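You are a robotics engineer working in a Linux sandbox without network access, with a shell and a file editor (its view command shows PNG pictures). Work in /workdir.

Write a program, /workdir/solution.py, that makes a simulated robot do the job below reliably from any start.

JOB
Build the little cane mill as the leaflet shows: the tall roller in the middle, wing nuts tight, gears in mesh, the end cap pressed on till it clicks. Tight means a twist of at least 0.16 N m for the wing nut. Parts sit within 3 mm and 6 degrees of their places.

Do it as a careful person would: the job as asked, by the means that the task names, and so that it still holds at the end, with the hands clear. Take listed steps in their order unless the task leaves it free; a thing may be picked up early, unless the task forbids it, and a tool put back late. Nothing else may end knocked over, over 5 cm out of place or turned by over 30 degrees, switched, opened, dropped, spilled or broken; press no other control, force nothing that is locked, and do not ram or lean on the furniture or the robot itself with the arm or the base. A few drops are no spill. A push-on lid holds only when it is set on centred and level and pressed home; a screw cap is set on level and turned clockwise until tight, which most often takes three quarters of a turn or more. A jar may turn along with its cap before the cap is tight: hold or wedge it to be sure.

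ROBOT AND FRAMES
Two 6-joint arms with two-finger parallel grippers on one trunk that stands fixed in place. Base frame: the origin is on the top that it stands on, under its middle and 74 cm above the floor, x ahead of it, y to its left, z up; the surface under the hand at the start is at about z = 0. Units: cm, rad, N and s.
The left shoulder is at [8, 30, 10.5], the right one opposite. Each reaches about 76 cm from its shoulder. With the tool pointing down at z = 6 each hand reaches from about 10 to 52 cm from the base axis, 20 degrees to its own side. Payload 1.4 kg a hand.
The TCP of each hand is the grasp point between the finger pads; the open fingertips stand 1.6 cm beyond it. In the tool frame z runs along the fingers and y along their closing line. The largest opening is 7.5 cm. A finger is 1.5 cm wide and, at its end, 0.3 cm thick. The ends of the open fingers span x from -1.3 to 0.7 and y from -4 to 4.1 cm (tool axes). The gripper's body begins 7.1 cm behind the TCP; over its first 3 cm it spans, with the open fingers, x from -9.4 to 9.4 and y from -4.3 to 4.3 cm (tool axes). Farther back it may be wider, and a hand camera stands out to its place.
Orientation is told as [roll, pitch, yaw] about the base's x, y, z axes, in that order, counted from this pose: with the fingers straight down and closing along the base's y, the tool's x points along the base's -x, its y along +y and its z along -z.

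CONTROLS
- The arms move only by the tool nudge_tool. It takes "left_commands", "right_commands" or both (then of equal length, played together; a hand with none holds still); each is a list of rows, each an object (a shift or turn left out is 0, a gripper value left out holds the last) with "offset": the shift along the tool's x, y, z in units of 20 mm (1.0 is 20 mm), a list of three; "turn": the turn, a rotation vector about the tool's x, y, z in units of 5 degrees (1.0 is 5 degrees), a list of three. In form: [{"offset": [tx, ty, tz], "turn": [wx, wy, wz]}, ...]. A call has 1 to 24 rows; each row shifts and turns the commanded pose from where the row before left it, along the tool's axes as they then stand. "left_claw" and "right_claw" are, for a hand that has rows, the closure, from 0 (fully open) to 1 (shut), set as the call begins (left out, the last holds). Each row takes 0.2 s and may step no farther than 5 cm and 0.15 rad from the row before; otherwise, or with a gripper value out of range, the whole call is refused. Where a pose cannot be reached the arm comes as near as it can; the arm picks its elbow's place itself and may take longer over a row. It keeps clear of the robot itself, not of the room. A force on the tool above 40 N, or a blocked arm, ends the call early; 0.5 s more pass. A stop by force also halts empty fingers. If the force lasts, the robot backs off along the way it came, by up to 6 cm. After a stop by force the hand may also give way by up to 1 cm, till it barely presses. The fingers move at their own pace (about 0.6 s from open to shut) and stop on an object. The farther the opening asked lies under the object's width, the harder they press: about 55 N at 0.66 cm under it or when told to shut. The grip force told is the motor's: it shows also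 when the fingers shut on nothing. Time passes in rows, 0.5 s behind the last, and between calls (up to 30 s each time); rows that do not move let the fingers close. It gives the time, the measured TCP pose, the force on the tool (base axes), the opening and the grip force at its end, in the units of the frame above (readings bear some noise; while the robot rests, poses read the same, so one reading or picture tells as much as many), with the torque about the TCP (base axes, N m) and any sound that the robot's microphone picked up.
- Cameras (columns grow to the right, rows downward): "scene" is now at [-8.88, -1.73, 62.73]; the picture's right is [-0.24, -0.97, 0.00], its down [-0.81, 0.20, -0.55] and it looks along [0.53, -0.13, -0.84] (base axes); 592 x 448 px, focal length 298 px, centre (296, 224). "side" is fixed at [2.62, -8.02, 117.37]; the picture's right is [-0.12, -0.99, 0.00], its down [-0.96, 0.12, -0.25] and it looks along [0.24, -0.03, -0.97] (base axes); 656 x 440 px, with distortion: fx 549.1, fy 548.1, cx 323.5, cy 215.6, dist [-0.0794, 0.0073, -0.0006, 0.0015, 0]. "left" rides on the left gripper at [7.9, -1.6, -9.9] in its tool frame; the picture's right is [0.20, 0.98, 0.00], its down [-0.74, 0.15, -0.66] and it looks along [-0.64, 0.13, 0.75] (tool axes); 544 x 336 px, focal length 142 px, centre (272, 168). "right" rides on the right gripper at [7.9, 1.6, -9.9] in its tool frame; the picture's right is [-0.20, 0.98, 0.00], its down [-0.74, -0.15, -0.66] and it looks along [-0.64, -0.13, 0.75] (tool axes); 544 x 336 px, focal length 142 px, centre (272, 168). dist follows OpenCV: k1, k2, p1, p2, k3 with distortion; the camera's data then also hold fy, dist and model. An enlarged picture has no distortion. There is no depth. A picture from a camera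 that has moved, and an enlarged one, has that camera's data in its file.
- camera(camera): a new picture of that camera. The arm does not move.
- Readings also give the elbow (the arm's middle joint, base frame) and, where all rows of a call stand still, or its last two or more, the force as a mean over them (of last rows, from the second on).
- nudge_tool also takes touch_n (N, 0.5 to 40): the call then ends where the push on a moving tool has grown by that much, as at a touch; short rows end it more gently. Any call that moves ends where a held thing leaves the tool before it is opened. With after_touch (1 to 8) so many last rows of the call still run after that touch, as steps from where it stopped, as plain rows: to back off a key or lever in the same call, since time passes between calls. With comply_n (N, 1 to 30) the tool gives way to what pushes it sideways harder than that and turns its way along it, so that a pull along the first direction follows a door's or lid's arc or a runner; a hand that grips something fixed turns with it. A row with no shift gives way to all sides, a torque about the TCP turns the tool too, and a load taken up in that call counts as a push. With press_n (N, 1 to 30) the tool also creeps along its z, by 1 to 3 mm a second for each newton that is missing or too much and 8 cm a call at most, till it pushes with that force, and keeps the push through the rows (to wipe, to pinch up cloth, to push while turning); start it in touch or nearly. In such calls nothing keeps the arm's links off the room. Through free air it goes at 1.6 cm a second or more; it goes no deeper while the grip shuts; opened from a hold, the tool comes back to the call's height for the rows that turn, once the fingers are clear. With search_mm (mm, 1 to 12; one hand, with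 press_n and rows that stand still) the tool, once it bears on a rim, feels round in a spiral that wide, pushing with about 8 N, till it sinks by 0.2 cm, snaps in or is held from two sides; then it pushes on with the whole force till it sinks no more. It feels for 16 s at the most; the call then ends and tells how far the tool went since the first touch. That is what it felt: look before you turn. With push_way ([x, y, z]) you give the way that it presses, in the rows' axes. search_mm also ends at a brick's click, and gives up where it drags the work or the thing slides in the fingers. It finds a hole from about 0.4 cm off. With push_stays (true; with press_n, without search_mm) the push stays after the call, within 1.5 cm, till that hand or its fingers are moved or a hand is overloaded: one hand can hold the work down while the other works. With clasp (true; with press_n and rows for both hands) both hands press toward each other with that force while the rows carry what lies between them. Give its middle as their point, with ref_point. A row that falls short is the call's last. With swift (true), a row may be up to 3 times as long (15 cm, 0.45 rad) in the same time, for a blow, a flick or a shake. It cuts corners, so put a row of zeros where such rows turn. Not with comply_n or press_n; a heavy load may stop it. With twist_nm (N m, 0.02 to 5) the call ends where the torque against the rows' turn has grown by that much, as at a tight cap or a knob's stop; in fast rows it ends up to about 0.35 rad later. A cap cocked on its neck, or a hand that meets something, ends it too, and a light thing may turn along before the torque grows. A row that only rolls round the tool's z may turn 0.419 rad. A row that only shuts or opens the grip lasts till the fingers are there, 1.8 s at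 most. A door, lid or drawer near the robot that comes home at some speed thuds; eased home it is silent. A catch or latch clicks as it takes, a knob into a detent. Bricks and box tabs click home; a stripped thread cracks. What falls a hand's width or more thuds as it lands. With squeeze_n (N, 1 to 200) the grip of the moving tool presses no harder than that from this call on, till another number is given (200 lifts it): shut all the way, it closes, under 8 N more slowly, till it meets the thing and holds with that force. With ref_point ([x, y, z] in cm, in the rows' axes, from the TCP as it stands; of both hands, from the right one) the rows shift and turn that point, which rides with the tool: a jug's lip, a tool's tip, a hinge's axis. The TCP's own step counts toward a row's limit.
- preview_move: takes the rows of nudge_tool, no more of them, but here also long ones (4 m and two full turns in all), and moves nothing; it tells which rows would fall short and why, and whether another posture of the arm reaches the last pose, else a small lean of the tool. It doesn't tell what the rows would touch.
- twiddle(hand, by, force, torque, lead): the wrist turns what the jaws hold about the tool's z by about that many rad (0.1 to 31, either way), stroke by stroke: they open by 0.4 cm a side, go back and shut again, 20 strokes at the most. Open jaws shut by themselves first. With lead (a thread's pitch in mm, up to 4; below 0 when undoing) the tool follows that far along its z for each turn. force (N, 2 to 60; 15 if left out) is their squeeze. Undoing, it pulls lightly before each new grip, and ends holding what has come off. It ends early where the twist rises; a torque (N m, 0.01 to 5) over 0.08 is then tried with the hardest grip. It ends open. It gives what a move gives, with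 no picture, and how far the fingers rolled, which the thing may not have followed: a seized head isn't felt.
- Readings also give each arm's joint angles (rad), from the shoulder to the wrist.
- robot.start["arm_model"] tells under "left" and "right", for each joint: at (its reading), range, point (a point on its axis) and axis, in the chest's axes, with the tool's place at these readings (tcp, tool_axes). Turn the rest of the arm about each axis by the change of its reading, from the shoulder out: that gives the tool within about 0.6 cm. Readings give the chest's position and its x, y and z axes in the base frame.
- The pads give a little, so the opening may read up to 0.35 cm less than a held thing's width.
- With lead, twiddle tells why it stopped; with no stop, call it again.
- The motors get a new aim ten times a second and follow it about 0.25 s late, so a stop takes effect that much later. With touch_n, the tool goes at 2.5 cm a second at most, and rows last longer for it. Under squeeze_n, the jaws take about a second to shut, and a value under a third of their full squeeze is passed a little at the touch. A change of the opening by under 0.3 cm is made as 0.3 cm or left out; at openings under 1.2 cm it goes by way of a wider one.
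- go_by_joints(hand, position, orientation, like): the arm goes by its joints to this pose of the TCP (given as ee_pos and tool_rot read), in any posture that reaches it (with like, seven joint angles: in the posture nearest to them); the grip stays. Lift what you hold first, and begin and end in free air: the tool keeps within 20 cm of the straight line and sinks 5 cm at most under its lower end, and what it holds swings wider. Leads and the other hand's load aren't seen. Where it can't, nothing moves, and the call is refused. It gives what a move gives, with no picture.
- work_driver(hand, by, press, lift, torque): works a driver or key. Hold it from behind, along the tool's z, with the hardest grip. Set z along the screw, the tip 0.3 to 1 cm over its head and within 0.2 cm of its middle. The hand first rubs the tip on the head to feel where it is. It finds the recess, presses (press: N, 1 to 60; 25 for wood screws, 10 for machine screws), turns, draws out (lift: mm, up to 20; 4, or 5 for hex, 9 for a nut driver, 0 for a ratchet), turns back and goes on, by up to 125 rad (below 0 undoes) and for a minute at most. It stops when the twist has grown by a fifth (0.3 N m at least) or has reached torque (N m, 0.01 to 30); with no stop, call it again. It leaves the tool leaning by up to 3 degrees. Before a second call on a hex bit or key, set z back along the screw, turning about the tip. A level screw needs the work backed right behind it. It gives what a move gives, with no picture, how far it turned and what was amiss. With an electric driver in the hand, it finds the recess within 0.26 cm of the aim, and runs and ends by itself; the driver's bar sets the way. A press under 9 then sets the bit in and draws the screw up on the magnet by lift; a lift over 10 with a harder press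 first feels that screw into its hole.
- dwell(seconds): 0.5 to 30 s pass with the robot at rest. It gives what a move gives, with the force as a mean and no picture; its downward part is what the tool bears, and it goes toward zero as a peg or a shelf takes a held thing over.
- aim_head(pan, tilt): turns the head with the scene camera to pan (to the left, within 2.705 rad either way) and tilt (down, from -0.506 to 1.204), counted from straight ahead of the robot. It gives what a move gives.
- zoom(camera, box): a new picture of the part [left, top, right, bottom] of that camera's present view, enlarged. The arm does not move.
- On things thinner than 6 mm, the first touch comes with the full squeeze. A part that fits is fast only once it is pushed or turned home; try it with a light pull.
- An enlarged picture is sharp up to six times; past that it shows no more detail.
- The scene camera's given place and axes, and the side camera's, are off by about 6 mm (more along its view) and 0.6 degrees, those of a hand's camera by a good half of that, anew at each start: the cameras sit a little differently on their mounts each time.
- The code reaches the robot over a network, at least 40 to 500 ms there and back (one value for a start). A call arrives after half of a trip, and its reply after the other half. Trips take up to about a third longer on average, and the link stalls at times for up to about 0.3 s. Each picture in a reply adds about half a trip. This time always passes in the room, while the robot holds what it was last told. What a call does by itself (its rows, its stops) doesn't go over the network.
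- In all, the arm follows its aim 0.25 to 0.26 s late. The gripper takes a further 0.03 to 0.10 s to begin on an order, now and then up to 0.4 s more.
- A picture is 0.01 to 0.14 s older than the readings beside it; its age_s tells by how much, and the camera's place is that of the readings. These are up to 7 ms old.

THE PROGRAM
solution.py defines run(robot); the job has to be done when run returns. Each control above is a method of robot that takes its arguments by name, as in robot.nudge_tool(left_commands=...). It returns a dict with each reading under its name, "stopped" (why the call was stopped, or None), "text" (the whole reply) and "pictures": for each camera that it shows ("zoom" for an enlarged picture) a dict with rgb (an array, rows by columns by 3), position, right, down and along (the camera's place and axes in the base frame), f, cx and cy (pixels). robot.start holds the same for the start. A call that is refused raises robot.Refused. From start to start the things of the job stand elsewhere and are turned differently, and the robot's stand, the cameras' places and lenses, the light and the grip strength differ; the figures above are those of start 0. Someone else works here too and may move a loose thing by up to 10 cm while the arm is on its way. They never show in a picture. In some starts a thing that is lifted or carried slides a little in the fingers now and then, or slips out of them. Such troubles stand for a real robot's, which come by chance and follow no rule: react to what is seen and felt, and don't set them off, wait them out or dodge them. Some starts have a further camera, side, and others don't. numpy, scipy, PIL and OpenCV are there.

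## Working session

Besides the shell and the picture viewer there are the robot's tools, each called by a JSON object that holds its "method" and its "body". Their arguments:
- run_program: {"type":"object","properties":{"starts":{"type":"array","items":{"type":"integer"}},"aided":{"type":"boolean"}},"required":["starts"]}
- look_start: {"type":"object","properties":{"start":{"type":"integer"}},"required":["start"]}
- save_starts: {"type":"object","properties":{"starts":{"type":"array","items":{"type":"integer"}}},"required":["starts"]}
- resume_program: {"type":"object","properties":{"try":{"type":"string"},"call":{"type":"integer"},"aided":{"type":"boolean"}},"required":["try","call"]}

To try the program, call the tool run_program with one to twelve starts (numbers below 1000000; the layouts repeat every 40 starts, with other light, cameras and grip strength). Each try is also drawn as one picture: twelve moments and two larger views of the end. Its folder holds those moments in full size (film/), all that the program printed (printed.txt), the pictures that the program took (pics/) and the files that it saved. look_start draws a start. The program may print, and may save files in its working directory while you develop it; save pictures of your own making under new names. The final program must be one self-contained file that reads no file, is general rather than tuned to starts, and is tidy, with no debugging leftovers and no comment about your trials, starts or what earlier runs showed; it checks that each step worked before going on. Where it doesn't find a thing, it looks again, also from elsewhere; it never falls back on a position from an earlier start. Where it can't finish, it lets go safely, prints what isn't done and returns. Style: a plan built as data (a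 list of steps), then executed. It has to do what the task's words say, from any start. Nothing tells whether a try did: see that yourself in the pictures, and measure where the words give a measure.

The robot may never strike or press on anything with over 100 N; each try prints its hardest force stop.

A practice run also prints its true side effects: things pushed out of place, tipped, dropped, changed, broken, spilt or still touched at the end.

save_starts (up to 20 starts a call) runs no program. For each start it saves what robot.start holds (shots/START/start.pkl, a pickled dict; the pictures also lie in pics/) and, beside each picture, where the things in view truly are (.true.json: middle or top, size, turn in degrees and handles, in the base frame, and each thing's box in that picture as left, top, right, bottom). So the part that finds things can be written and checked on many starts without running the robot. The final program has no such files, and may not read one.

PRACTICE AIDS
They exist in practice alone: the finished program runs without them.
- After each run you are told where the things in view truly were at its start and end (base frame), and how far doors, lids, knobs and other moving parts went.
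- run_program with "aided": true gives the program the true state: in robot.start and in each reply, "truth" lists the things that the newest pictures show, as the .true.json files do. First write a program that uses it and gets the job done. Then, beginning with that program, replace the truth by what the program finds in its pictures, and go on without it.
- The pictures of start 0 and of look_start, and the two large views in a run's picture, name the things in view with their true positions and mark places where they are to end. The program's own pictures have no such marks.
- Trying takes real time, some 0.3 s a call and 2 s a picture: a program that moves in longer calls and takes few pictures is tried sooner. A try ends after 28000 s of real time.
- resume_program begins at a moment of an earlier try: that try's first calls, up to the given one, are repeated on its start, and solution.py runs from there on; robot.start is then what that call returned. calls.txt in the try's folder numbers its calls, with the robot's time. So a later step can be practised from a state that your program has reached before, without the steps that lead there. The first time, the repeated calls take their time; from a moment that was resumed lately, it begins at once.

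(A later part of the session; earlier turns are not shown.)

```bash
cd /workdir && cat src/f_world.py src/g_eyes.py
```

```text
# ---------------------------------------------------------------- what stands where, and room to move

FAR = 3.0


@dataclass(eq=False)
class Part:
    kind: Kind
    T: np.ndarray
    seat: np.ndarray = None

    @property
    def middle(self):
        return apply(self.T, self.kind.middle)

    @property
    def tilt(self):
        return angle_between(self.T[:3, 2], Z)


class World:
    def __init__(self):
        self.parts, self.arms = [], {}
        self.fixtures = [(FOOT_SHAPE, np.eye(4)), (BOARD_SHAPE, np.eye(4))]
        self.stand = []

    def loose(self, kind=None):
        return [p for p in self.parts if p.seat is None and (kind is None or p.kind is kind)]

    def missing(self, kinds=KINDS):
        return [kind for kind in kinds if sum(p.kind is kind for p in self.parts) < kind.count]

    def set_stand(self, T):
        """Place the robot, whose own base frame has the pose T."""
        trunk = Shape()
        trunk.rod((0, 0, 0), (0, 0, 10), 6.0)
        trunk.rod((0, 0, 8), (-10, 0, 70), 4.0)
        self.stand = [(trunk.finish(), T)]
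        for arm in self.arms.values():
            arm.stand = T

    def solids(self, without=(), fixtures=True):
        """Everything but the arms, as (shape, pose) pairs."""
        held = [arm.held for arm in self.arms.values()]
        parts = [(p.kind.solid, p.T) for p in self.parts if p not in without and p not in held]
        return parts + self.fixtures if fixtures else parts

    def covers(self, without=()):
        return self.solids(without) + [(SLAB_SHAPE, np.eye(4))]

    def distance(self, pts, solids, reach=FAR):
        return np.minimum(ground_distance(pts), self.distance_to(pts, solids, reach))

    @staticmethod
    def distance_to(pts, solids, reach=FAR):
        """How far points (n, 3) lie from the solids; true up to `reach` (a number, or one for each)."""
        best = np.full(len(pts), 99.0)
        if not len(pts):
            return best
        low, high, most = pts.min(0), pts.max(0), np.max(reach)
        reach = np.broadcast_to(reach, len(pts))
        for shape, T in solids:
            centre, half = apply(T, shape.centre), np.abs(T[:3, :3]) @ shape.half
            if (centre + half + most < low).any() or (centre - half - most > high).any():
                continue
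            near = np.flatnonzero(pts[:, 2] < centre[2] + half[2] + reach)
            for axis in (1, 0):
                near = near[abs(pts[near, axis] - centre[axis]) < half[axis] + reach[near]]
            for some in np.array_split(near, len(near) // 20000 + 1) if len(near) else ():
                best[some] = np.minimum(best[some], shape.distance(apply(inv(T), pts[some])))
        return best

    def clearance(self, T, balls, solids, reach=FAR):
        """For each pose (n, 4, 4) of a set of balls, the least gap between them and the solids."""
        pts = balls[:, :3] @ T[:, :3, :3].transpose(0, 2, 1) + T[:, None, :3, 3]
        radii = np.tile(balls[:, 3], len(T))
        gaps = self.distance(pts.reshape(-1, 3), solids, radii + reach) - radii
        return np.minimum(gaps.reshape(len(T), len(balls)).min(1, initial=reach), reach)

    def arm_clearance(self, arm, q, opening, without=(), load=None, reach=FAR):
        """For readings (n, 6), the least gap round the arm, its hand and the balls that it carries."""
        points, axes, T = arm.chain(q)
        solids = self.solids(without) + self.stand
        balls = hand_balls(arm.side, round(opening, 1))
        gaps = self.clearance(T, balls if load is None else np.vstack([balls, load]), solids, reach)
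        ends = link_ends(points, axes)
        for (a, b, r), count in zip(ends[2:], (5, 3, 3)):
            pts = np.linspace(a, b, count).reshape(-1, 3)
            gaps = np.minimum(gaps, self.distance(pts, solids, r + reach).reshape(count, len(q)).min(0) - r)
        outer = np.array([CAMERA_BOX[arm.side], (0, 0, 0), (-8, 3, -6.5), (-8, -3, -6.5), (0, 4, -6), (0, -4, -6)])
        outer = outer @ T[:, :3, :3].transpose(0, 2, 1) + T[:, None, :3, 3]
        for a, b, r in ends[:2]:
            along, off = (b - a)[:, None], outer - a[:, None]
            share = np.clip((off * along).sum(-1) / (along * along).sum(-1), 0, 1)
            gaps = np.minimum(gaps, np.linalg.norm(off - share[..., None] * along, axis=-1).min(1) - r - 3.0)
        return gaps

    def find_path(self, arm, goal, opening):
        """Joint readings from where the arm is to the goal, clear of everything."""
        start, load = arm.q, None
        if arm.held:
            load = np.column_stack([apply(arm.in_hand, arm.held.kind.skin[::2]), np.full(len(arm.held.kind.skin[::2]), 0.1)])
        ends = np.array([start, goal])
        end_gaps, end_places = self.arm_clearance(arm, ends, opening, load=load), arm.tool_at(ends)[:, :3, 3]

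        def length(a, b):
            return float(np.linalg.norm((a - b) * [45, 45, 35, 20, 18, 8]))

        def free(a, b):
            q = np.linspace(a, b, math.ceil(length(a, b) / 1.2) + 2)
            away = np.linalg.norm(arm.tool_at(q)[:, None, :3, 3] - end_places, axis=-1)
            needed = np.minimum((0.8 * end_gaps - 0.1 + 0.3 * away).min(1), 2.2)
            return bool((self.arm_clearance(arm, q, opening, load=load) > needed).all())

        def raised(q, count, spread):
            lifts = rng.uniform(0, 1, (count, 1)) * [0, -0.5, -0.15, 0.1, 0, 0]
            vias = np.clip(q + lifts + rng.normal(0, spread, (count, 6)), JOINT_LOW + 0.1, JOINT_HIGH - 0.1)
            vias[:, 2] = np.maximum(vias[:, 2], 0.6)
            roomy = self.arm_clearance(arm, vias, opening, load=load) > 2.3
            return [q] + [via for via in sorted(vias[roomy], key=lambda v: length(q, v))[:14] if free(q, via)]

        if free(start, goal):
            return [start, goal]
        rng = np.random.default_rng(1)
        for count, spread in ((12, 0.04), (40, 0.15), (80, 0.35)):
            firsts, lasts = raised(start, count, spread), raised(goal, count, spread)
            pairs = sorted(((a, b) for a in firsts for b in lasts),
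                           key=lambda ab: length(start, ab[0]) + length(*ab) + length(ab[1], goal))
            for a, b in pairs[1:]:
                if free(a, b):
                    return [start] + [q for q in (a, b) if q is not start and q is not goal] + [goal]
        raise Trouble(f"no free way for the {arm.side} arm")


# ---------------------------------------------------------------- telling the parts in pictures

HUES = {"red": (-16, 10), "bronze": (12, 41), "yellow": (43, 85)}


def ramp(x, zero, one):
    return np.clip((x - zero) / (one - zero), 0, 1)


def grey_of(rgb):
    """The colour that grey things have in a picture."""
    pixels = rgb[::3, ::3, :3].reshape(-1, 3).astype(np.float32)
    dull = pixels[np.ptp(pixels, axis=1) < 0.4 * pixels.max(1)]
    return np.maximum(np.median(dull if len(dull) else pixels, 0), 20)


def colour_share(view, colour):
    """How much each pixel looks like that colour, from 0 to 1."""
    balanced = cv2.GaussianBlur(view.rgb.astype(np.float32), (0, 0), 0.8) / view.grey
    hue, vividness, light = cv2.split(cv2.cvtColor(balanced.astype(np.float32), cv2.COLOR_RGB2HSV))
    if colour == "black":
        return ramp(light, 0.8, 0.5) * ramp(vividness * light, 0.25, 0.15)
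    hue, (low, high) = (hue + 60) % 360 - 60, HUES[colour]
    return ramp(vividness, 0.3, 0.5) * ramp(light, 0.08, 0.2) * ramp(hue, low - 4, low + 4) * ramp(hue, high + 4, high - 4)


def edge_field(view, blur, known):
    """At each pixel, twice the angle of the edge there, as a vector as long as the edge is clear."""
    image = view.level(max(0.7, 0.4 * blur))
    gx, gy = (cv2.Sobel(image, cv2.CV_32F, dx, 1 - dx, scale=max(1.0, 0.4 * blur) / 8) for dx in (1, 0))
    xx, yy, xy = (cv2.transform(product, np.ones((1, 3))) for product in (gx * gx, gy * gy, gx * gy))
    power = xx + yy + (0.9 + 0.014 * image[..., 0]) ** 2
    field = np.dstack([xx - yy, 2 * xy]) * (~silhouette(view, known + view.covers, 2) / power)[..., None]
    return cv2.GaussianBlur(field, (0, 0), blur)


def silhouette(view, solids, grow=0):
    mask = np.zeros(view.rgb.shape[:2], np.uint8)
    for shape, T in solids:
        M = inv(view.C) @ T
        for hull in shape.hulls:
            seen = apply(M, hull)
            if seen[:, 2].max() > 1:
                corners = np.clip(view.pixels(seen), -9000, 9000).round().astype(np.int32)
                cv2.fillConvexPoly(mask, cv2.convexHull(corners), 1)
    return (cv2.dilate(mask, np.ones((2 * grow + 1,) * 2, np.uint8)) if grow else mask) > 0


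def sample(image, uv):
    return cv2.remap(image.astype(np.float32, copy=False), uv.astype(np.float32), None, cv2.INTER_LINEAR)


def match(view, field, shape, T, offsets):
    """How well a shape's edges agree with an edge field at T moved by each offset, and their length."""
    sighting = Sighting(view, shape, [T], most=90, pitch=0.25 * view.scale(T[:3, 3]))
    _, uv, normals, _ = sighting.trace(False)
    if len(uv) < 8:
        return np.zeros(len(offsets)), 0.0
    middle = apply(T, shape.centre)
    uv, shifts = uv.astype(np.float32), (view.project(middle + offsets) - view.project(middle)).astype(np.float32)
    got = cv2.remap(field, shifts[:, :1] + uv[:, 0], shifts[:, 1:] + uv[:, 1], cv2.INTER_NEAREST)
    twice = np.column_stack([normals[:, 0] ** 2 - normals[:, 1] ** 2, 2 * normals[:, 0] * normals[:, 1]])
    return got.reshape(len(offsets), -1) @ twice.ravel().astype(np.float32) / len(uv), sighting.length


def orientations(kind):
    """The ways in which a part may lie, in steps that shift its ends by a few mm."""
    step = min(0.5 / kind.shape.radius, 25 * DEG)

    def steps(span, size):
        return np.linspace(0, span, max(1, round(span / size)), endpoint=False)

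    rolls = steps(2 * math.pi / kind.turns, min(step, 10 * DEG if kind is GEAR else 1)) if kind.turns < 24 else [0.0]
    return [rot(Z * azimuth) @ rot(Y * tilt * DEG) @ rot(Z * (roll - azimuth)) for tilt in kind.tilts
            for azimuth in steps(2 * math.pi * (tilt % 180 > 0), step / max(math.sin(tilt * DEG), 0.3))
            for roll in (rolls[:3] if kind is GEAR else rolls)]


def guesses(kind, views, point, reach, known, count=5):
    """The poses near a point at which a part's edges best agree with the views."""
    fields = [edge_field(view, 0.09 * view.scale(point), known) for view in views]
    line = np.arange(-reach, reach + 0.01, 0.1 + 0.03 * reach)
    grid = np.stack(np.meshgrid(line, line), -1).reshape(-1, 2)
    grid = grid[np.linalg.norm(grid, axis=1) <= reach]
    grids = [grid @ view.C[:3, :2].T for view in views]
    found = []
    for R in orientations(kind):
        T = resting(kind, R, point)
        middle, merit = apply(T, kind.middle), 0.0
        A, b = np.diag([0.001, 0.001, 0.03]), np.zeros(3)
        sights = []
        for view, field, offsets in zip(views, fields, grids):
            agreement, length = match(view, field, kind.pattern, T, offsets)
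            if agreement.max() > 0.12:
                best = offsets[agreement.argmax()]
                ray = unit(middle + best - view.C[:3, 3])
                across = np.eye(3) - np.outer(ray, ray)
                A, b = A + across, b + across @ best
                merit += (agreement.max() - 0.12) * length
                sights.append((across, best, length))
        shift = np.linalg.solve(A, b)
        merit -= sum(0.1 * length * min(np.linalg.norm(across @ (shift - best)) / 0.3, 2) ** 2
                     for across, best, length in sights)
        found.append((merit, shifted(T, shift)))
    kept = []
    for _, T in sorted(found, key=lambda pair: -pair[0]):
        if len(kept) < count and all(unlikeness(kind, T, other) > 0.4 for other in kept):
            kept.append(T)
    return kept


def unlikeness(kind, A, B):
    """By how much (cm) two poses of a part differ in the room that they take."""
    return float(kind.shape.distance(apply(inv(A) @ B, kind.skin)).max())


def evidence(kind, fit, T, others):
    """How much of the pictures a fitted part explains."""
    total = sum((support - 0.22) * s.length for support, s in zip(fit.support, fit.sightings))
    if kind.colour in HUES or kind.colour == "black":
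        for view in (s.view for s in fit.sightings):
            inside = silhouette(view, [(kind.shape, T)]) & ~silhouette(view, others + view.covers)
            total += 1.5 * (colour_share(view, kind.colour)[inside] - 0.4).sum() / view.scale(T[:3, 3]) ** 2
    return total


def fit_part(kind, views, T, covers, shift=0.25, turn=None, scales=(1.0, 0.3, 0.0)):
    turn = min(8.0, 20.0 / kind.shape.radius) if turn is None else turn
    unknown = Unknown(T, shift, turn, about=apply(T, kind.middle))
    fit = Fit([Sighting(view, kind.shape, [unknown], covers=covers, most=300) for view in views], [unknown])
    return fit.run(scales), unknown.T


def identify(world, kinds, views, point, reach):
    """The part near a point that best explains the views, with the fit's score and the evidence for it."""
    covers, known, tried = world.covers(), world.solids(fixtures=False), []
    for kind in kinds:
        for T in guesses(kind, views, point, reach, known):
            fit, T = fit_part(kind, views, T, covers)
            skin = apply(T, kind.skin)
            amiss = max(-world.distance(skin, known).min(), world.distance(skin, world.solids()).min())
            tried.append((evidence(kind, fit, T, covers) - 15 * max(amiss - 0.4, 0), fit.score, Part(kind, T)))
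    return max(tried, key=lambda entry: entry[0])


# ---------------------------------------------------------------- the cameras

AREA = (-22.0, 36.0, -56.0, 58.0)
SEARCHES = [[BRIDGE, CRANK], [BUSH, NUT], [CAP], [KING_ROLLER, SIDE_ROLLER], [GEAR], [SPACER]]


class Eyes:
    def __init__(self, link, world):
        self.link, self.world, self.lenses = link, world, link.robot.start["pictures"]
        self.fixes = {camera: np.eye(4) for camera in self.lenses if camera not in world.arms}
        self.greys = {}

    def place(self, camera):
        if camera in self.fixes:
            return self.fixes[camera] @ camera_pose(self.lenses[camera])
        return self.world.arms[camera].tool @ self.world.arms[camera].mount

    def shoot(self, camera, point, height):
        """An enlarged picture that spans about so many cm from top to bottom round a point."""
        lens, C = self.lenses[camera], self.place(camera)
        size, seen = np.array(lens["rgb"].shape[1::-1]), apply(inv(C), point)
        depth = max(seen[2], 1.0)
        flat = seen[:2] / depth
        k1, k2 = lens["dist"][:2] if lens.get("dist") is not None else (0.0, 0.0)
        middle = lens["f"] * flat * (1 + k1 * (flat @ flat) + k2 * (flat @ flat) ** 2) + (lens["cx"], lens["cy"])
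        half = size / 2 * np.clip(height * lens["f"] / depth / size[1], 1 / 6, 0.98)
        middle = np.clip(middle, half, size - half)
        picture = self.link.call("zoom", camera=camera, box=[*(middle - half), *(middle + half)])["pictures"]["zoom"]
        if camera not in self.greys or height > 30:
            self.greys[camera] = grey_of(picture["rgb"])
        covers = [cover for arm in self.world.arms.values() for cover in arm.covers(camera != arm.side)]
        return View(picture, C, camera, covers, self.greys[camera])

    def shoot_fixed(self, point, height):
        return [self.shoot(camera, point, height) for camera in self.fixes]

    def find_mill(self):
        """Set the world frame on the mill's foot, and put the fixed cameras right by it."""
        view = self.shoot("scene", np.array([33.0, -10.0, 2.0]), 90.0)
        xy = np.stack(np.meshgrid(np.arange(10, 62, 0.25), np.arange(-55, 45, 0.25), indexing="ij"), -1)
        red = sample(colour_share(view, "red"), view.project(np.dstack([xy, 0 * xy[..., 0] + 2.7]))) > 0.5
        red = cv2.morphologyEx(ndimage.binary_fill_holes(red).astype(np.uint8), cv2.MORPH_OPEN, np.ones((26, 26), np.uint8))
        labels, count = ndimage.label(red)
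        if not count:
            raise Trouble("the mill's foot is not in sight")
        patch = xy[labels == 1 + np.bincount(labels[red > 0] - 1).argmax()]
        long_way = np.linalg.eigh(np.cov(patch.T))[1][:, 1]
        guess = pose([*patch.mean(0), -TABLE], rot(Z * wrap(heading(long_way) - math.pi / 2, math.pi)))
        for camera in list(self.fixes):
            tiles = [self.shoot(camera, apply(guess, (4, y, 2)), 47.0) for y in (36, -35, 0)]
            mill, (score, _) = max(((T, (fit.score, fit)) for T, fit in (self._fit_mill(tiles, guess, k) for k in (1, 1.7))),
                                   key=lambda entry: entry[1][0])
            self.fixes[camera] = inv(mill)
            if score < 0.28:
                del self.fixes[camera]
        if not self.fixes:
            raise Trouble("the mill's foot can't be made out")
        mills = [inv(fix) for fix in self.fixes.values()]
        mill = pose(np.mean([T[:3, 3] for T in mills], 0), rot(Z * np.mean([heading(T[:3, 0]) for T in mills])))
        mill[2, 3] = -TABLE
        self.world.set_stand(inv(mill))

    @staticmethod
    def _fit_mill(tiles, guess, spread):
        mill = Unknown(guess, 1.0 * spread, [0.8, 0.8, 1.5 * spread])
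        sightings = [Sighting(view, shape, [mill], most=400) for view in tiles for shape in (FOOT_SHAPE, BOARD_SHAPE)]
        fit = Fit(sightings, [mill]).run((1.0, 0.5, 0.2, 0.05, 0.0))
        return mill.T, fit

    def tiles(self):
        return [view for y in (37, -35, 1) for view in self.shoot_fixed(np.array([5.0, y, 2.0]), 52.0)]

    def find_bystanders(self, tiles):
        """The leaflet and the cloth, which the arms keep clear of."""
        views = self.shoot_fixed(np.array([28.0, 0.0, 10.0]), 50.0)
        fits = []
        for x in (21.0, 24.0):
            stand = Unknown(pose((x, 0, TABLE)), [2.0, 3.0, 0.05], [0.1, 0.1, 4.0])
            fit = Fit([Sighting(view, LEAFLET_SHAPE, [stand]) for view in views], [stand]).run((1.0, 0.5, 0.2, 0.05, 0.0))
            fits.append((fit.score, stand.T))
        score, T = max(fits, key=lambda pair: pair[0])
        self.world.fixtures.append((LEAFLET_SHAPE, T))
        xy = area_grid(0.5, 10.0)
        yellow = self._cue(tiles, lambda view: colour_share(view, "yellow"), xy, 2.5, [])
        labels, count = ndimage.label(ndimage.binary_opening(yellow > 0.4, iterations=3))
        for label in range(1, count + 1):
            if (labels == label).sum() > 150:
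                centre, radius = cv2.minEnclosingCircle(xy[labels == label].astype(np.float32))
                self.world.fixtures.append((heap_shape(radius + 0.5), pose((*centre, TABLE))))
        return score

    def _cue(self, views, paint, xy, height, known):
        """What the views' paint shows at that height over each place, leaving out what is known."""
        pts = np.dstack([xy, ground(xy) + height])
        total, weight = 0.0, 1e-6
        for view in views:
            uv = view.project(pts)
            seen = view.inside(uv) & (sample(silhouette(view, view.covers, 12), uv) < 0.5)
            total = total + seen * sample(paint(view) * ~silhouette(view, known, 2), uv)
            weight = weight + seen
        return total / weight

    def _template_cue(self, views, kind, xy):
        """For each place, how well the best of a few poses of a part agrees with the views, and its height."""
        known = self.world.solids(fixtures=False) + [(FOOT_SHAPE, np.eye(4)), (RIM_SHAPE, np.eye(4))]
        fields = [edge_field(view, 0.16 * view.scale(np.zeros(3)), known)
                  * ~silhouette(view, view.covers, 25)[..., None] for view in views]
        best, heights = np.zeros(xy.shape[:2]), np.zeros(xy.shape[:2])
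        turns = [np.eye(3)] + [rot(Z * azimuth * DEG) @ rot(Y * 90 * DEG) for azimuth in range(0, 180, 20)]
        for i, j in itertools.product(range(0, xy.shape[0], 40), range(0, xy.shape[1], 40)):
            patch, cells = xy[i:i + 40, j:j + 40], np.s_[i:i + 40, j:j + 40]
            centre = np.array([*patch.mean((0, 1)), 0.0])
            offsets = np.dstack([patch, ground(patch)]).reshape(-1, 3) - centre
            pairs = nearest_views(views, fields, centre)
            for R in turns if pairs else ():
                height = -((kind.skin - kind.middle) @ R[2]).min()
                T = pose(centre + Z * height - R @ kind.middle, R)
                each = np.array([match(view, field, kind.pattern, T, offsets)[0] for view, field in pairs])
                got = (each.mean(0) + each.max(0)).reshape(patch.shape[:2]) / 2
                heights[cells] = np.where(got > best[cells], height, heights[cells])
                best[cells] = np.maximum(got, best[cells])
        return best, heights

    def candidates(self, views, kind):
        """Points where the views seem to show such a part that isn't known yet, the likeliest first."""
        xy, height = area_grid(0.3), 1.2
        if kind.colour in ("steel", "grey"):
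            cue, height = self._template_cue(views, kind, xy)
            least = 0.15
        else:
            known = self.world.solids() + [(RIM_SHAPE, np.eye(4))]
            blur, least = {"red": (4.0, 0.04), "black": (1.3, 0.4)}.get(kind.colour, (0.7, 0.06))
            cue = self._cue(views, lambda view: colour_share(view, kind.colour), xy, height, known)
            cue = ndimage.gaussian_filter(cue, blur / 0.3)
        peaks = (cue == ndimage.maximum_filter(cue, 11)) & (cue > least)
        pts = np.dstack([xy, ground(xy) + height])[peaks][np.argsort(-cue[peaks])]
        return pts[self.world.distance(pts, self.world.solids()) > 0.4]

    def survey(self, views, close_up):
        """Find the parts that aren't known yet; close_up(point, height) gives views of a point."""
        for kinds in SEARCHES:
            checked, doubtful, points = [], [], None
            while self.world.missing(kinds) and len(checked) < 9:
                if points is None:
                    points = list(self.candidates(views, kinds[-1]))
                points = [p for p in points if all(np.linalg.norm(p - q) > 1.5 for q in checked)]
                if not points:
                    break
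                checked.append(points[0])
                wanted, size = self.world.missing(kinds), max(kind.shape.radius for kind in kinds)
                worth, score, part = identify(self.world, wanted, close_up(points[0], 2 * size + 6), points[0],
                                              1.2 + 0.25 * size)
                say("  ", points[0], part.kind.name, "score %.2f worth %.1f" % (score, worth), part.middle, "%.0f" % (part.tilt / DEG))  # DEV
                if score > 0.36 and worth > 9:
                    self.world.parts.append(part)
                    points = None
                elif score > 0.28 and worth > 5:
                    doubtful.append((worth, part))
            for _, part in sorted(doubtful, key=lambda pair: -pair[0]):
                apart = all(np.linalg.norm(part.middle - other.middle) > 2.0 for other in self.world.parts)
                if apart and self.world.missing([part.kind]):
                    self.world.parts.append(part)


def area_grid(pitch, margin=0.0):
    x0, x1, y0, y1 = AREA
    return np.stack(np.meshgrid(np.arange(x0, x1 + margin, pitch), np.arange(y0, y1, pitch), indexing="ij"), -1)


def nearest_views(views, fields, point):
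    """For each camera, the view that has the point nearest to its middle, with its field."""
    best = {}
    for view, field in zip(views, fields):
        off = np.abs(view.project(np.array(point)) / view.size - 0.5).max()
        if off < best.get(view.camera, (0.55,))[0]:
            best[view.camera] = (off, view, field)
    return [entry[1:] for entry in best.values()]
```

```bash
cd /workdir && cat src/h_plan.py src/i_steps.py src/j_hands.py
```

```text
# ---------------------------------------------------------------- choosing grips and ways

APPROACH = 4.0
REGRASP_COST = 4.0
LEAST_PLAY = 0.6


@dataclass(eq=False)
class Spot:
    """A pose in which a part is picked up or let go, good as well after each 1/turns of a turn round its axis.
    Its way from there is told as (height, turn) pairs. Let go there, it comes to lie at `rest`."""
    T: np.ndarray
    turns: int
    way: tuple = ((0.0, 0.0), (3.0, 0.0))
    rest: object = None
    cost: float = 0.0
    socket: bool = False

    def poses(self):
        return self.T @ np.array([spin(2 * math.pi * k / self.turns) for k in range(self.turns)])


@dataclass
class Grips:
    """Poses of the tool in a part's frame, with the part's width there and a cost for each."""
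    poses: np.ndarray
    widths: np.ndarray
    costs: np.ndarray


def station(T, height, turn=0.0):
    return pose(Z * height) @ T @ spin(turn)


@lru_cache(maxsize=None)
def grips_of(kind):
    found = []
    for hold in kind.holds:
        balls = hand_balls("right", hold.width + 0.3), hand_balls("left", hold.width + 0.3)
        balls = np.vstack([np.vstack(balls) - (0, 0, back, 0) for back in (0, 1, 2, 3)])
        for bearing, lean in itertools.product(hold.headings, range(-175, 180, 5) if kind.turns == 2 else range(-170, 181, 10)):
            y = rot(Z * bearing * DEG) @ X
            R = frame((0, 0, 0), rot(y * lean * DEG) @ -Z, y)[:3, :3]
            for depth, cost in ((1.35, 0.9), (1.1, 0.4), (0.7, 0.1), (0.2, 0.0)):
                G = pose(hold.point - R @ (0.3 * depth - 0.45, 0, depth), R)
                if (kind.solid.distance(apply(G, balls[:, :3])) - balls[:, 3]).min() > 0.08:
                    found.append((G, hold.width, hold.cost + cost))
    return Grips(*(np.array(column) for column in zip(*found)))


def levelled(kind, T):
    """The same pose of a round part, turned so that its x axis is level."""
    if kind.turns < 24 or math.hypot(T[2, 0], T[2, 1]) < 0.05:
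        return T
    return T @ spin(math.atan2(-T[2, 0], T[2, 1]))


def rate(world, arm, part, spot, grips):
    """For each grip, what it costs to have it at a spot, and the part's pose there at that cost."""
    places = spot.poses()
    tools = (places[:, None] @ grips.poses).reshape(-1, 4, 4)
    widths, costs = np.tile(grips.widths, len(places)), np.full(len(tools), np.inf)
    hanging = (widths > 1.2) | (part.kind.colour != "steel") | (spot.T[2, 2] > 0.9)
    alive = np.flatnonzero((tools[:, 2, 2] < 0.2) & (abs(tools[:, 2, 1]) < 0.6) & hanging)
    stations = [(station(places, *point)[:, None] @ grips.poses).reshape(-1, 4, 4)[alive] for point in spot.way]
    stations = np.array(stations + [stations[0] @ pose(-Z * APPROACH)])
    q, room = arm.joints(stations)
    room = room.min(0)
    keep = room > 0.07
    alive, q, room, stations = alive[keep], q[:, keep], room[keep], stations[:, keep]
    for width in np.unique(widths[alive]):
        some, opening = np.flatnonzero(widths[alive] == width), round(width + LEAST_PLAY, 1)
        some = some[world.clearance(stations[0, some], hand_balls(arm.side, opening), []) > 0.1]
        gaps = np.full(len(some), 1.0)
        for at in q:
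            gaps = np.minimum(gaps, world.arm_clearance(arm, at[some], opening, [part], reach=1.0))
            some, gaps = some[gaps > 0.1], gaps[gaps > 0.1]
        costs[alive[some]] = 0.15 / gaps + 0.1 / room[some] + 1.5 * tools[alive[some], 2, 1] ** 2
    costs = costs.reshape(len(places), -1)
    return costs.min(0) + spot.cost, places[costs.argmin(0)]


def free_places(world, part):
    """Places on the board or the table with room to lay a part down and take it again."""
    xy, solids = area_grid(2.0).reshape(-1, 2), world.solids([part]) + world.stand
    x0, x1, y0, y1 = BOARD
    beyond = np.maximum(np.maximum(x0 - xy[:, 0], xy[:, 0] - x1), np.maximum(y0 - xy[:, 1], xy[:, 1] - y1))
    room = np.min([World.distance_to(np.column_stack([xy, ground(xy) + z]), solids, 10.0) for z in (0.5, 3.0)], 0)
    usable = (room > 3.2) & (abs(beyond) > 3.5) & (xy[:, 0] > -19) & (xy[:, 0] < 28) & (abs(xy[:, 1]) < 46)
    reaches = [np.linalg.norm(xy - apply(arm.stand, ARM_BASE[arm.side])[:2], axis=1) for arm in world.arms.values()]
    places = []
    for reach in reaches + [np.maximum(*reaches)]:
        merit = np.minimum(room, 5.0 + part.kind.shape.radius / 2) - 0.2 * abs(reach - 30) - 1.0 * (beyond > 0)
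        merit[~usable] = -np.inf
        for _ in range(3):
            if merit.max() > -np.inf:
                places.append(xy[merit.argmax()])
                merit[np.linalg.norm(xy - places[-1], axis=1) < 8] = -np.inf
    return np.unique(places, axis=0)


def way_stations(world, part):
    """Spots where a part can be let go to be taken anew."""
    kind, spots, solids = part.kind, [], world.solids([part]) + world.stand
    for xy in free_places(world, part):
        rests = {}
        for bearing, (let_go, rest) in itertools.product(range(0, 360, 30), kind.lays):
            on_end = let_go % 180 == 0
            if on_end and bearing >= (360 // kind.turns if kind.turns < 6 else 1):
                continue
            T = resting(kind, rot(Z * bearing * DEG) @ rot(X * let_go * DEG), xy)
            skin = apply(T, kind.skin)
            low = skin[:, 2] < skin[:, 2].min() + 0.5
            if np.ptp(ground(skin[low])) > 0 or skin[:, 2].min() > ground(xy) + 0.05 or World.distance_to(skin, solids).min() < 0.9:
                continue
            spot = Spot(T, kind.turns if on_end else 2, cost=0.04 * abs(let_go - rest) + 0.5 * (rest % 180 > 0))
            key = (rest, bearing if rest % 180 or on_end else 0)
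            spot.rest = rests.setdefault(key, spot) if let_go == rest else rests.get(key)
            if spot.rest:
                spots.append(spot)
    if kind.colour == "steel":
        for xy in HOLDERS:
            if World.distance_to(np.array([(*xy, 5.0)]), world.solids([part], False), 9.0)[0] > 2.8:
                spots.append(Spot(pose((*xy, 0.1)), 24, socket=True, cost=0.5))
                spots[-1].rest = spots[-1]
    return spots


class Route:
    """How to get a part to one of some goals: in one grip if that is easy, else by way of other spots."""

    def __init__(self, world, part, goals, avoid=()):
        self.world, self.part, self.grips = world, part, grips_of(part.kind)
        part.T = levelled(part.kind, part.T)
        start = Spot(part.T, part.kind.turns)
        self.spots, self.onward = list(goals), np.zeros(len(goals))
        take, poses = self._rate(start)
        for side, tool in avoid:
            turn = np.trace((poses @ self.grips.poses)[:, :3, :3] @ tool[:3, :3].T, axis1=1, axis2=2)
            take = take + 3.0 * (turn > 2.85) * np.repeat([arm == side for arm in world.arms], len(self.grips.costs))
        take = take + np.tile(self.grips.costs, 2)
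        put = np.array([self._rate(goal)[0] for goal in goals])
        if take.min() < np.inf and (take + put).min() > REGRASP_COST + 2.0:
            put = self._add_stations(put)
        total = take + (put + self.onward[:, None]).min(0)
        best = int(total.argmin())
        self.cost, self.arm = total[best], list(world.arms.values())[best // len(self.grips.costs)]
        self.grip, self.width = self.grips.poses[best % len(self.grips.costs)], self.grips.widths[best % len(self.grips.costs)]
        self.start = poses[best]

    def _rate(self, spot):
        rated = [rate(self.world, arm, self.part, spot, self.grips) for arm in self.world.arms.values()]
        return [np.concatenate(column) for column in zip(*rated)]

    def _add_stations(self, put):
        goals, stations = len(self.spots), way_stations(self.world, self.part)
        self.spots += stations
        put = np.vstack([put] + [self._rate(spot)[0] for spot in stations])
        take = put[[self.spots.index(spot.rest) for spot in stations]] + np.tile(self.grips.costs, 2) + REGRASP_COST
        self.onward = np.r_[self.onward, np.full(len(stations), np.inf)]
        for _ in range(4):
            self.onward[goals:] = (take + (put + self.onward[:, None]).min(0)).min(1)
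        return put

    def next_spot(self, grip):
        """Where to let the part go, as it is gripped now: the spot and the part's pose there."""
        grips, options = Grips(grip[None], np.array([self.width]), np.zeros(1)), []
        for index in np.argsort(self.onward):
            if self.onward[index] < min([option[0] for option in options], default=np.inf):
                cost, poses = rate(self.world, self.arm, self.part, self.spots[index], grips)
                options.append((cost[0] + self.onward[index], self.spots[index], poses[0]))
        cost, spot, T = min(options, key=lambda option: option[0])
        return (spot, T) if cost < np.inf else (None, None)


# ---------------------------------------------------------------- the plan


@dataclass(eq=False)
class Step:
    """A part to build in: its seat, how far over that it comes free, and how far short of it it may be let go."""
    name: str
    kind: Kind
    seat: tuple
    entry: float
    spare: float = 0.0
    skill: str = "slip_on"
    part: Part = None


PLAN = [
    Step("middle bush", BUSH, (0, 0, 1.0), 1.5, 0.4),
    Step("right bush", BUSH, (0, -5, 1.0), 1.5, 0.4),
    Step("left bush", BUSH, (0, 5, 1.0), 1.5, 0.4),
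    Step("tall roller", KING_ROLLER, (0, 0, 1.3), 2.0),
    Step("right roller", SIDE_ROLLER, (0, -5, 1.3), 2.0),
    Step("left roller", SIDE_ROLLER, (0, 5, 1.3), 2.0),
    Step("right spacer", SPACER, (0, -10.8, 2.5), 10.4, 0.5),
    Step("left spacer", SPACER, (0, 10.8, 2.5), 10.4, 0.5),
    Step("bridge", BRIDGE, (0, 0, 10.0), 6.4, 0.3, "lay_bridge"),
    Step("right wing nut", NUT, (0, -10.8, 11.0), 1.9, 1.5, "screw_on"),
    Step("left wing nut", NUT, (0, 10.8, 11.0), 1.9, 1.5, "screw_on"),
    Step("middle gear", GEAR, (0, 0, 11.0), 5.4, 0.0, "key_on"),
    Step("right gear", GEAR, (0, -5, 11.0), 2.1, 0.0, "key_on"),
    Step("left gear", GEAR, (0, 5, 11.0), 2.1, 0.0, "key_on"),
    Step("crank", CRANK, (0, 0, 13.4), 3.0, 0.2, "key_on"),
    Step("end cap", CAP, (0, 0, 15.3), 1.1, 0.3, "press_on"),
]
HOVER = 1.0


def goals_of(step):
    """The seat of a step, with the ways by which a part may come to it."""
    seat, low, top = pose(step.seat), step.spare, step.entry + HOVER
    if step.kind is BRIDGE:
        return [Spot(seat, 2, ((low, 0), (3.6, 0), (3.6, turn * DEG), (top, turn * DEG)), socket=True, cost=abs(turn) / 30)
                for turn in range(-60, 61, 15)]
    if step.kind is GEAR:
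        return [Spot(seat, 24, ((low, 0), (1.4, -0.3), (1.4, 0.3), (top, -0.3), (top, 0.3)), socket=True)]
    return [Spot(seat, 24, ((low, 0), ((low + top) / 2, 0), (top, 0)), socket=True)]


# ---------------------------------------------------------------- picking up and putting down

PARKED = {"left": [(1.9, -0.1, 1.75, 0.95, 0, 0), (1.0, -0.5, 1.2, 1.2, 0, 0)],
          "right": [(-2.35, 0.2, 1.55, 0.9, 0, 0), (-1.2, -0.5, 1.2, 1.2, 0, 0)]}


class Hands:
    """What the arms can do with any part."""

    def __init__(self, robot):
        self.link, self.world = Link(robot), World()
        self.world.arms = {side: Arm(self.link, side) for side in ("left", "right")}
        self.eyes = Eyes(self.link, self.world)

    # ---- getting about

    def clear_the_view(self):
        """Raise both hands from where they start and swing them aside."""
        for arm in self.world.arms.values():
            T = arm.tool
            outward = unit((T[:3, 3] - ARM_BASE[arm.side]) * (1, 1, 0))
            arm.glide(shifted(turned(T, cross(outward, Z) * 25 * DEG, T[:3, 3]), Z * 10), step=3.0)
            arm.follow([arm.q, np.array(PARKED[arm.side][0])], OPEN)

    def park(self, arm, which=0):
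        goal = np.array(PARKED[arm.side][which])
        if abs(arm.q - goal).max() > 0.1:
            arm.follow(self.world.find_path(arm, goal, arm.opening))
            arm.bias = np.eye(4)

    def travel(self, arm, T, opening=None):
        for other in self.world.arms.values():
            if other is not arm and not other.held:
                self.park(other)
        if gap(arm.tool, T)[0] > 8:
            arm.bias = np.eye(4)
        q, room = arm.joints(T)
        if room < 0:
            raise Trouble(f"the {arm.side} arm doesn't reach there")
        path = self.world.find_path(arm, q, opening or arm.opening)
        arm.follow(path, opening, 0.7 if arm.held else 1.0)
        arm.settle(T, 0.25, 1)

    # ---- looking

    def scenery(self, without=()):
        seated = [(p.kind.shape, p.T) for p in self.world.parts if p.seat is not None and p not in without]
        return [(FOOT_SHAPE, np.eye(4)), (BOARD_SHAPE, np.eye(4))] + seated

    def calibrate(self, arm):
        """Look at the mill from several postures, to learn where the hand truly is."""
        q = np.random.default_rng(2).uniform([-1.4, -0.6, 0.6, -0.3, -0.8, -1.7], [1.4, 1.3, 2.4, 1.4, 0.8, 1.7], (30000, 6))
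        tools = arm.tool_at(q)
        mill = np.linalg.inv(tools @ arm.mount)[:, :3] @ np.array([0, 0, 3.0, 1])
        far = np.linalg.norm(mill, axis=1)
        good = (far > 20) & (far < 36) & (abs(mill[:, 0]) < 0.7 * mill[:, 2]) & (tools[:, 2, 2] < -0.45)
        good &= (mill[:, 1] < -0.05 * mill[:, 2]) & (mill[:, 1] > -0.75 * mill[:, 2])
        q = q[good][:600]
        gaps = self.world.arm_clearance(arm, q, OPEN, reach=9.0)
        visited, seen = [], 0
        for _ in range(11):
            spread = [1.2, 0.8, 0.6, 0.5, 0.4, 0.3][seen]
            choice = q[gaps >= min(3.0 + 4.0 * spread, np.sort(gaps)[-12])]
            novelty = [np.linalg.norm((choice - v) * [2, 1.5, 1.5, 1.5, 1.5, 0.7], axis=1) for v in visited]
            merit = np.min(novelty, 0) if visited else -np.linalg.norm(choice - np.median(choice, 0), axis=1)
            visited.append(choice[merit.argmax()])
            self.travel(arm, arm.tool_at(visited[-1]))
            view, wrist = self.eyes.shoot(arm.side, 3.0 * Z, 30.0), arm.chain(arm.q)[0][4]
            for wider in (1.0, 1.8):
                camera = Unknown(view.C, wider * spread, 3.3 * wider * spread, about=wrist)
                fit = Fit([Sighting(view, shape, [T], [camera], self.world.solids(fixtures=False))
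                           for shape, T in self.scenery()], [camera]).run((1.0, 0.7, 0.4, 0.2, 0.05, 0.0, 0.0))
                say("cal", arm.side, "%.2f" % fit.support[0], fit.counts, camera.T[:3, 3] - view.C[:3, 3], "%.2f" % (gap(camera.T, view.C)[1] / DEG))  # DEV
                show("cal", fit)  # DEV
                if fit.support[0] > 0.4 and fit.counts[0] > 150:
                    arm.learn(arm.q, camera.T, wrist, fit.doubt(camera))
                    seen += 1
                    break
            if seen == 6:
                say("errors", arm.errors / ERROR_SIZES)  # DEV
                return
        raise Trouble(f"the {arm.side} hand's camera doesn't make out the mill")

    def sight_loose(self, arm, part):
        """Look at a part from over it, and put right both its pose and the hand's."""
        kind, covers = part.kind, self.world.covers([part])
        size = 2 * min(kind.shape.radius, 6.5) + 3
        near, far = self.eyes.shoot(arm.side, part.middle, size), self.eyes.shoot_fixed(part.middle, 2 * kind.shape.radius + 4)
        place = Unknown(part.T, 0.15, min(3.0, 10 / kind.shape.radius), about=part.middle)
        tool, cameras = Unknown(arm.tool, 0.35, 0.4), [Unknown(view.C, 0.05, 0.001) for view in far]
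        close = Sighting(near, kind.shape, [place], [tool, arm.mount], covers)
        distant = [Sighting(view, kind.shape, [place], [camera], covers) for view, camera in zip(far, cameras)]
        Fit(distant, [place]).run((1.0, 0.2, 0.0))
        Fit([close], [tool]).run((1.3, 0.6, 0.2))
        fit = Fit([close] + distant, [place, tool] + cameras).run((0.3, 0.1, 0.0, 0.0))
        say("sight", kind.name, np.round(fit.support, 2), fit.counts, "part", place.T[:3, 3] - part.T[:3, 3], "tool", tool.T[:3, 3] - arm.tool[:3, 3])  # DEV
        show("sight", fit)  # DEV
        if fit.support[0] < 0.25 and fit.score < 0.3:
            self.world.parts.remove(part)
            raise Trouble(f"the {kind.name} is no longer where it was")
        part.T = place.T
        arm.seen_at(tool.T)

    def sight_held(self, arm, target=None, loose=(), doubt=1.0):
        """Look at the held part, and near the target at the mill; put right the grip and the hand's pose.
        Returns where the given (shape, pose) pairs, which sit loosely in the mill, truly are."""
        part, kind = arm.held, arm.held.kind
        T, size = arm.tool @ arm.in_hand, min(kind.shape.radius, 6.0)
        point = T[:3, 3] if target is not None else apply(T, kind.middle)
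        views = [self.eyes.shoot(arm.side, point, 6.0 if target is not None else 2 * size + 3)]
        if target is not None:
            views += [self.eyes.shoot(arm.side, (point + apply(T, kind.middle)) / 2, 12 + 2 * size)]
        views += self.eyes.shoot_fixed(apply(T, kind.middle), 2 * kind.shape.radius + 8)
        tool = Unknown(arm.tool, 0.25 * doubt, 0.4 * doubt)
        grip = Unknown(arm.in_hand, 0.15 * doubt, 3.0 * doubt, about=(0, 0, 0.5))
        fixed = {view: Unknown(view.C, 0.04, 0.001) for view in views if view.camera != arm.side}
        eyes = {view: [fixed[view]] if view in fixed else [tool, arm.mount] for view in views}
        wobbly = [Unknown(W, [0.03, 0.03, 0.02], [1.0, 1.0, 2.0]) for _, W in loose]
        scenery = [(shape, [W]) for shape, W in self.scenery() if not any(W is other for _, other in loose)]
        scenery += [(shape, [W]) for (shape, _), W in zip(loose, wobbly)]
        covers = self.world.covers()
        around = [Sighting(view, shape, links, eyes[view], [c for c in covers if c[0] is not shape or c[1] is not
                                                            getattr(links[0], "guess", links[0])] + [(kind.solid, T)], 300)
                  for view in views for shape, links in scenery if target is not None]
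        around = [s for s in around if len(s.trace()[1]) > 15]
        held = [Sighting(view, kind.shape, [tool, grip], eyes[view], covers) for view in views]
        if any(s.view not in fixed for s in around):
            Fit([s for s in around if s.view not in fixed], [tool]).run((1.0, 0.4, 0.1))
        Fit([s for s in held if s.view not in fixed], [grip]).run((1.0, 0.4, 0.1))
        fit = Fit(held + around, [tool, grip, *fixed.values(), *wobbly]).run((0.15, 0.0, 0.0))
        say("held", kind.name, np.round(fit.support[:len(held)], 2), fit.counts[:len(held)], "all %.2f" % fit.score, "grip", (grip.T @ pose(kind.middle) - arm.in_hand @ pose(kind.middle))[:3, 3], "%.1f" % (angle_between(grip.T[:3, 2], arm.in_hand[:3, 2]) / DEG), "tool", tool.T[:3, 3] - arm.tool[:3, 3], "%.1f" % (gap(tool.T, arm.tool)[1] / DEG), "sd", np.sqrt(np.diag(fit.doubt(tool)))[:3])  # DEV
        show("held", fit)  # DEV
        arm.in_hand = grip.T
        arm.seen_at(tool.T)
        part.T = arm.tool @ arm.in_hand
        return [W.T for W in wobbly]

    # ---- taking and letting go

    def widest(self, arm, T, width, part):
        """How far the fingers can open round a part, with the tool at T."""
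        q = arm.joints(np.array([T, T @ pose(-Z * APPROACH / 2)]))[0]
        openings = [min(OPEN, round(width + play, 1)) for play in (1.8, 1.4, 1.0, LEAST_PLAY)]
        gaps = [self.world.arm_clearance(arm, q, opening, [part], reach=0.5).min() for opening in openings]
        return next(opening for opening, room in zip(openings, gaps) if room > min(0.3, gaps[-1] - 0.03))

    def pick_up(self, route):
        arm, part = route.arm, route.part
        part.T = route.start
        opening = self.widest(arm, part.T @ route.grip, route.width, part)
        self.travel(arm, part.T @ route.grip @ pose(-Z * APPROACH), opening)
        self.sight_loose(arm, part)
        T = part.T @ route.grip
        arm.glide(T @ pose(-Z * 2.5))
        arm.settle(T @ pose(-Z * 2.5), 0.1, 2)
        reply = arm.glide(T, step=0.6, touch_n=12)
        arm.settle(T, 0.08, 2)
        say("at grip", reply["stopped"], (inv(T) @ arm.tool)[:3, 3], "open %.2f/%.2f" % (arm.opening, opening), reply[arm.side + "_ft_force"])  # DEV
        reply = arm.set_opening(0.0)
        say("gripped %.2f of %.2f" % (arm.opening, route.width), reply[arm.side + "_gripper_force"], reply[arm.side + "_ft_force"])  # DEV
        if not -0.45 < arm.opening - route.width < 0.25:
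            arm.set_opening(opening)
            arm.glide(T @ pose(-Z * APPROACH))
            raise Trouble(f"the grip on the {part.kind.name} missed")
        arm.held, arm.in_hand, arm.held_width = part, inv(route.grip), arm.opening
        reply = arm.glide(shifted(arm.tool, Z * 1.0), shifted(arm.tool, Z * 3.2), step=0.8)
        say("lifted", reply[arm.side + "_ft_force"], "%.2f" % arm.opening)  # DEV
        self.check_grip(arm)

    def check_grip(self, arm):
        if arm.opening < arm.held_width - 0.25:
            part, arm.held = arm.held, None
            self.world.parts.remove(part)
            raise Trouble(f"the {part.kind.name} slipped out of the fingers")

    def let_go(self, arm):
        part, T = arm.held, arm.tool
        part.T, arm.held = T @ arm.in_hand, None
        arm.set_opening(self.widest(arm, T, arm.held_width + 0.15, part))
        arm.glide(T @ pose(-Z * APPROACH), step=1.0)

    def move_part(self, arm, *poses, **options):
        reply = arm.glide(*[T @ inv(arm.in_hand) for T in poses], **options)
        arm.held.T = arm.tool @ arm.in_hand
        return reply

    def line_up(self, arm, seat, entry, loose=(), aim=None):
        """Bring the held part straight over a seat, till its end is about to enter. Returns the seat as it was seen."""
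        for look in range(6):
            seen = self.sight_held(arm, seat, loose, 1.0 if look == 0 else 0.5)
            self.check_grip(arm)
            T, seat = arm.held.T, aim(seen) if aim else seat
            if arm.held.kind.turns == 24:
                seat = seat @ spin(rotvec(inv(seat) @ T)[2])
            off = inv(seat) @ T
            aside, askew = math.hypot(*off[:2, 3]), gap(off, np.eye(4))[1]
            say("  off", off[:3, 3] - Z * entry, rotvec(off) / DEG)  # DEV
            goal = seat @ pose(Z * (entry + 0.3))
            if aside < 0.07 and askew < 1.0 * DEG and off[2, 3] < entry + 0.5:
                break
            self.move_part(arm, goal, step=0.5)
            arm.settle(goal @ inv(arm.in_hand), 0.05, 3)
            say("  settled", (inv(goal) @ arm.tool @ arm.in_hand)[:3, 3])  # DEV
            if look and aside < 0.15 and askew < 1.5 * DEG:
                break
        return seat

    def lower(self, arm, seat, push=7.0):
        """Let the held part down toward its seat till it meets something. Returns how far short of it that is."""
        reply = self.move_part(arm, seat @ pose(-Z * 0.15), step=0.35, touch_n=push)
        off = (inv(seat) @ arm.held.T)[:3, 3]
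        say("lowered", reply["stopped"], off, reply[arm.side + "_ft_force"])  # DEV
        return off[2]
```

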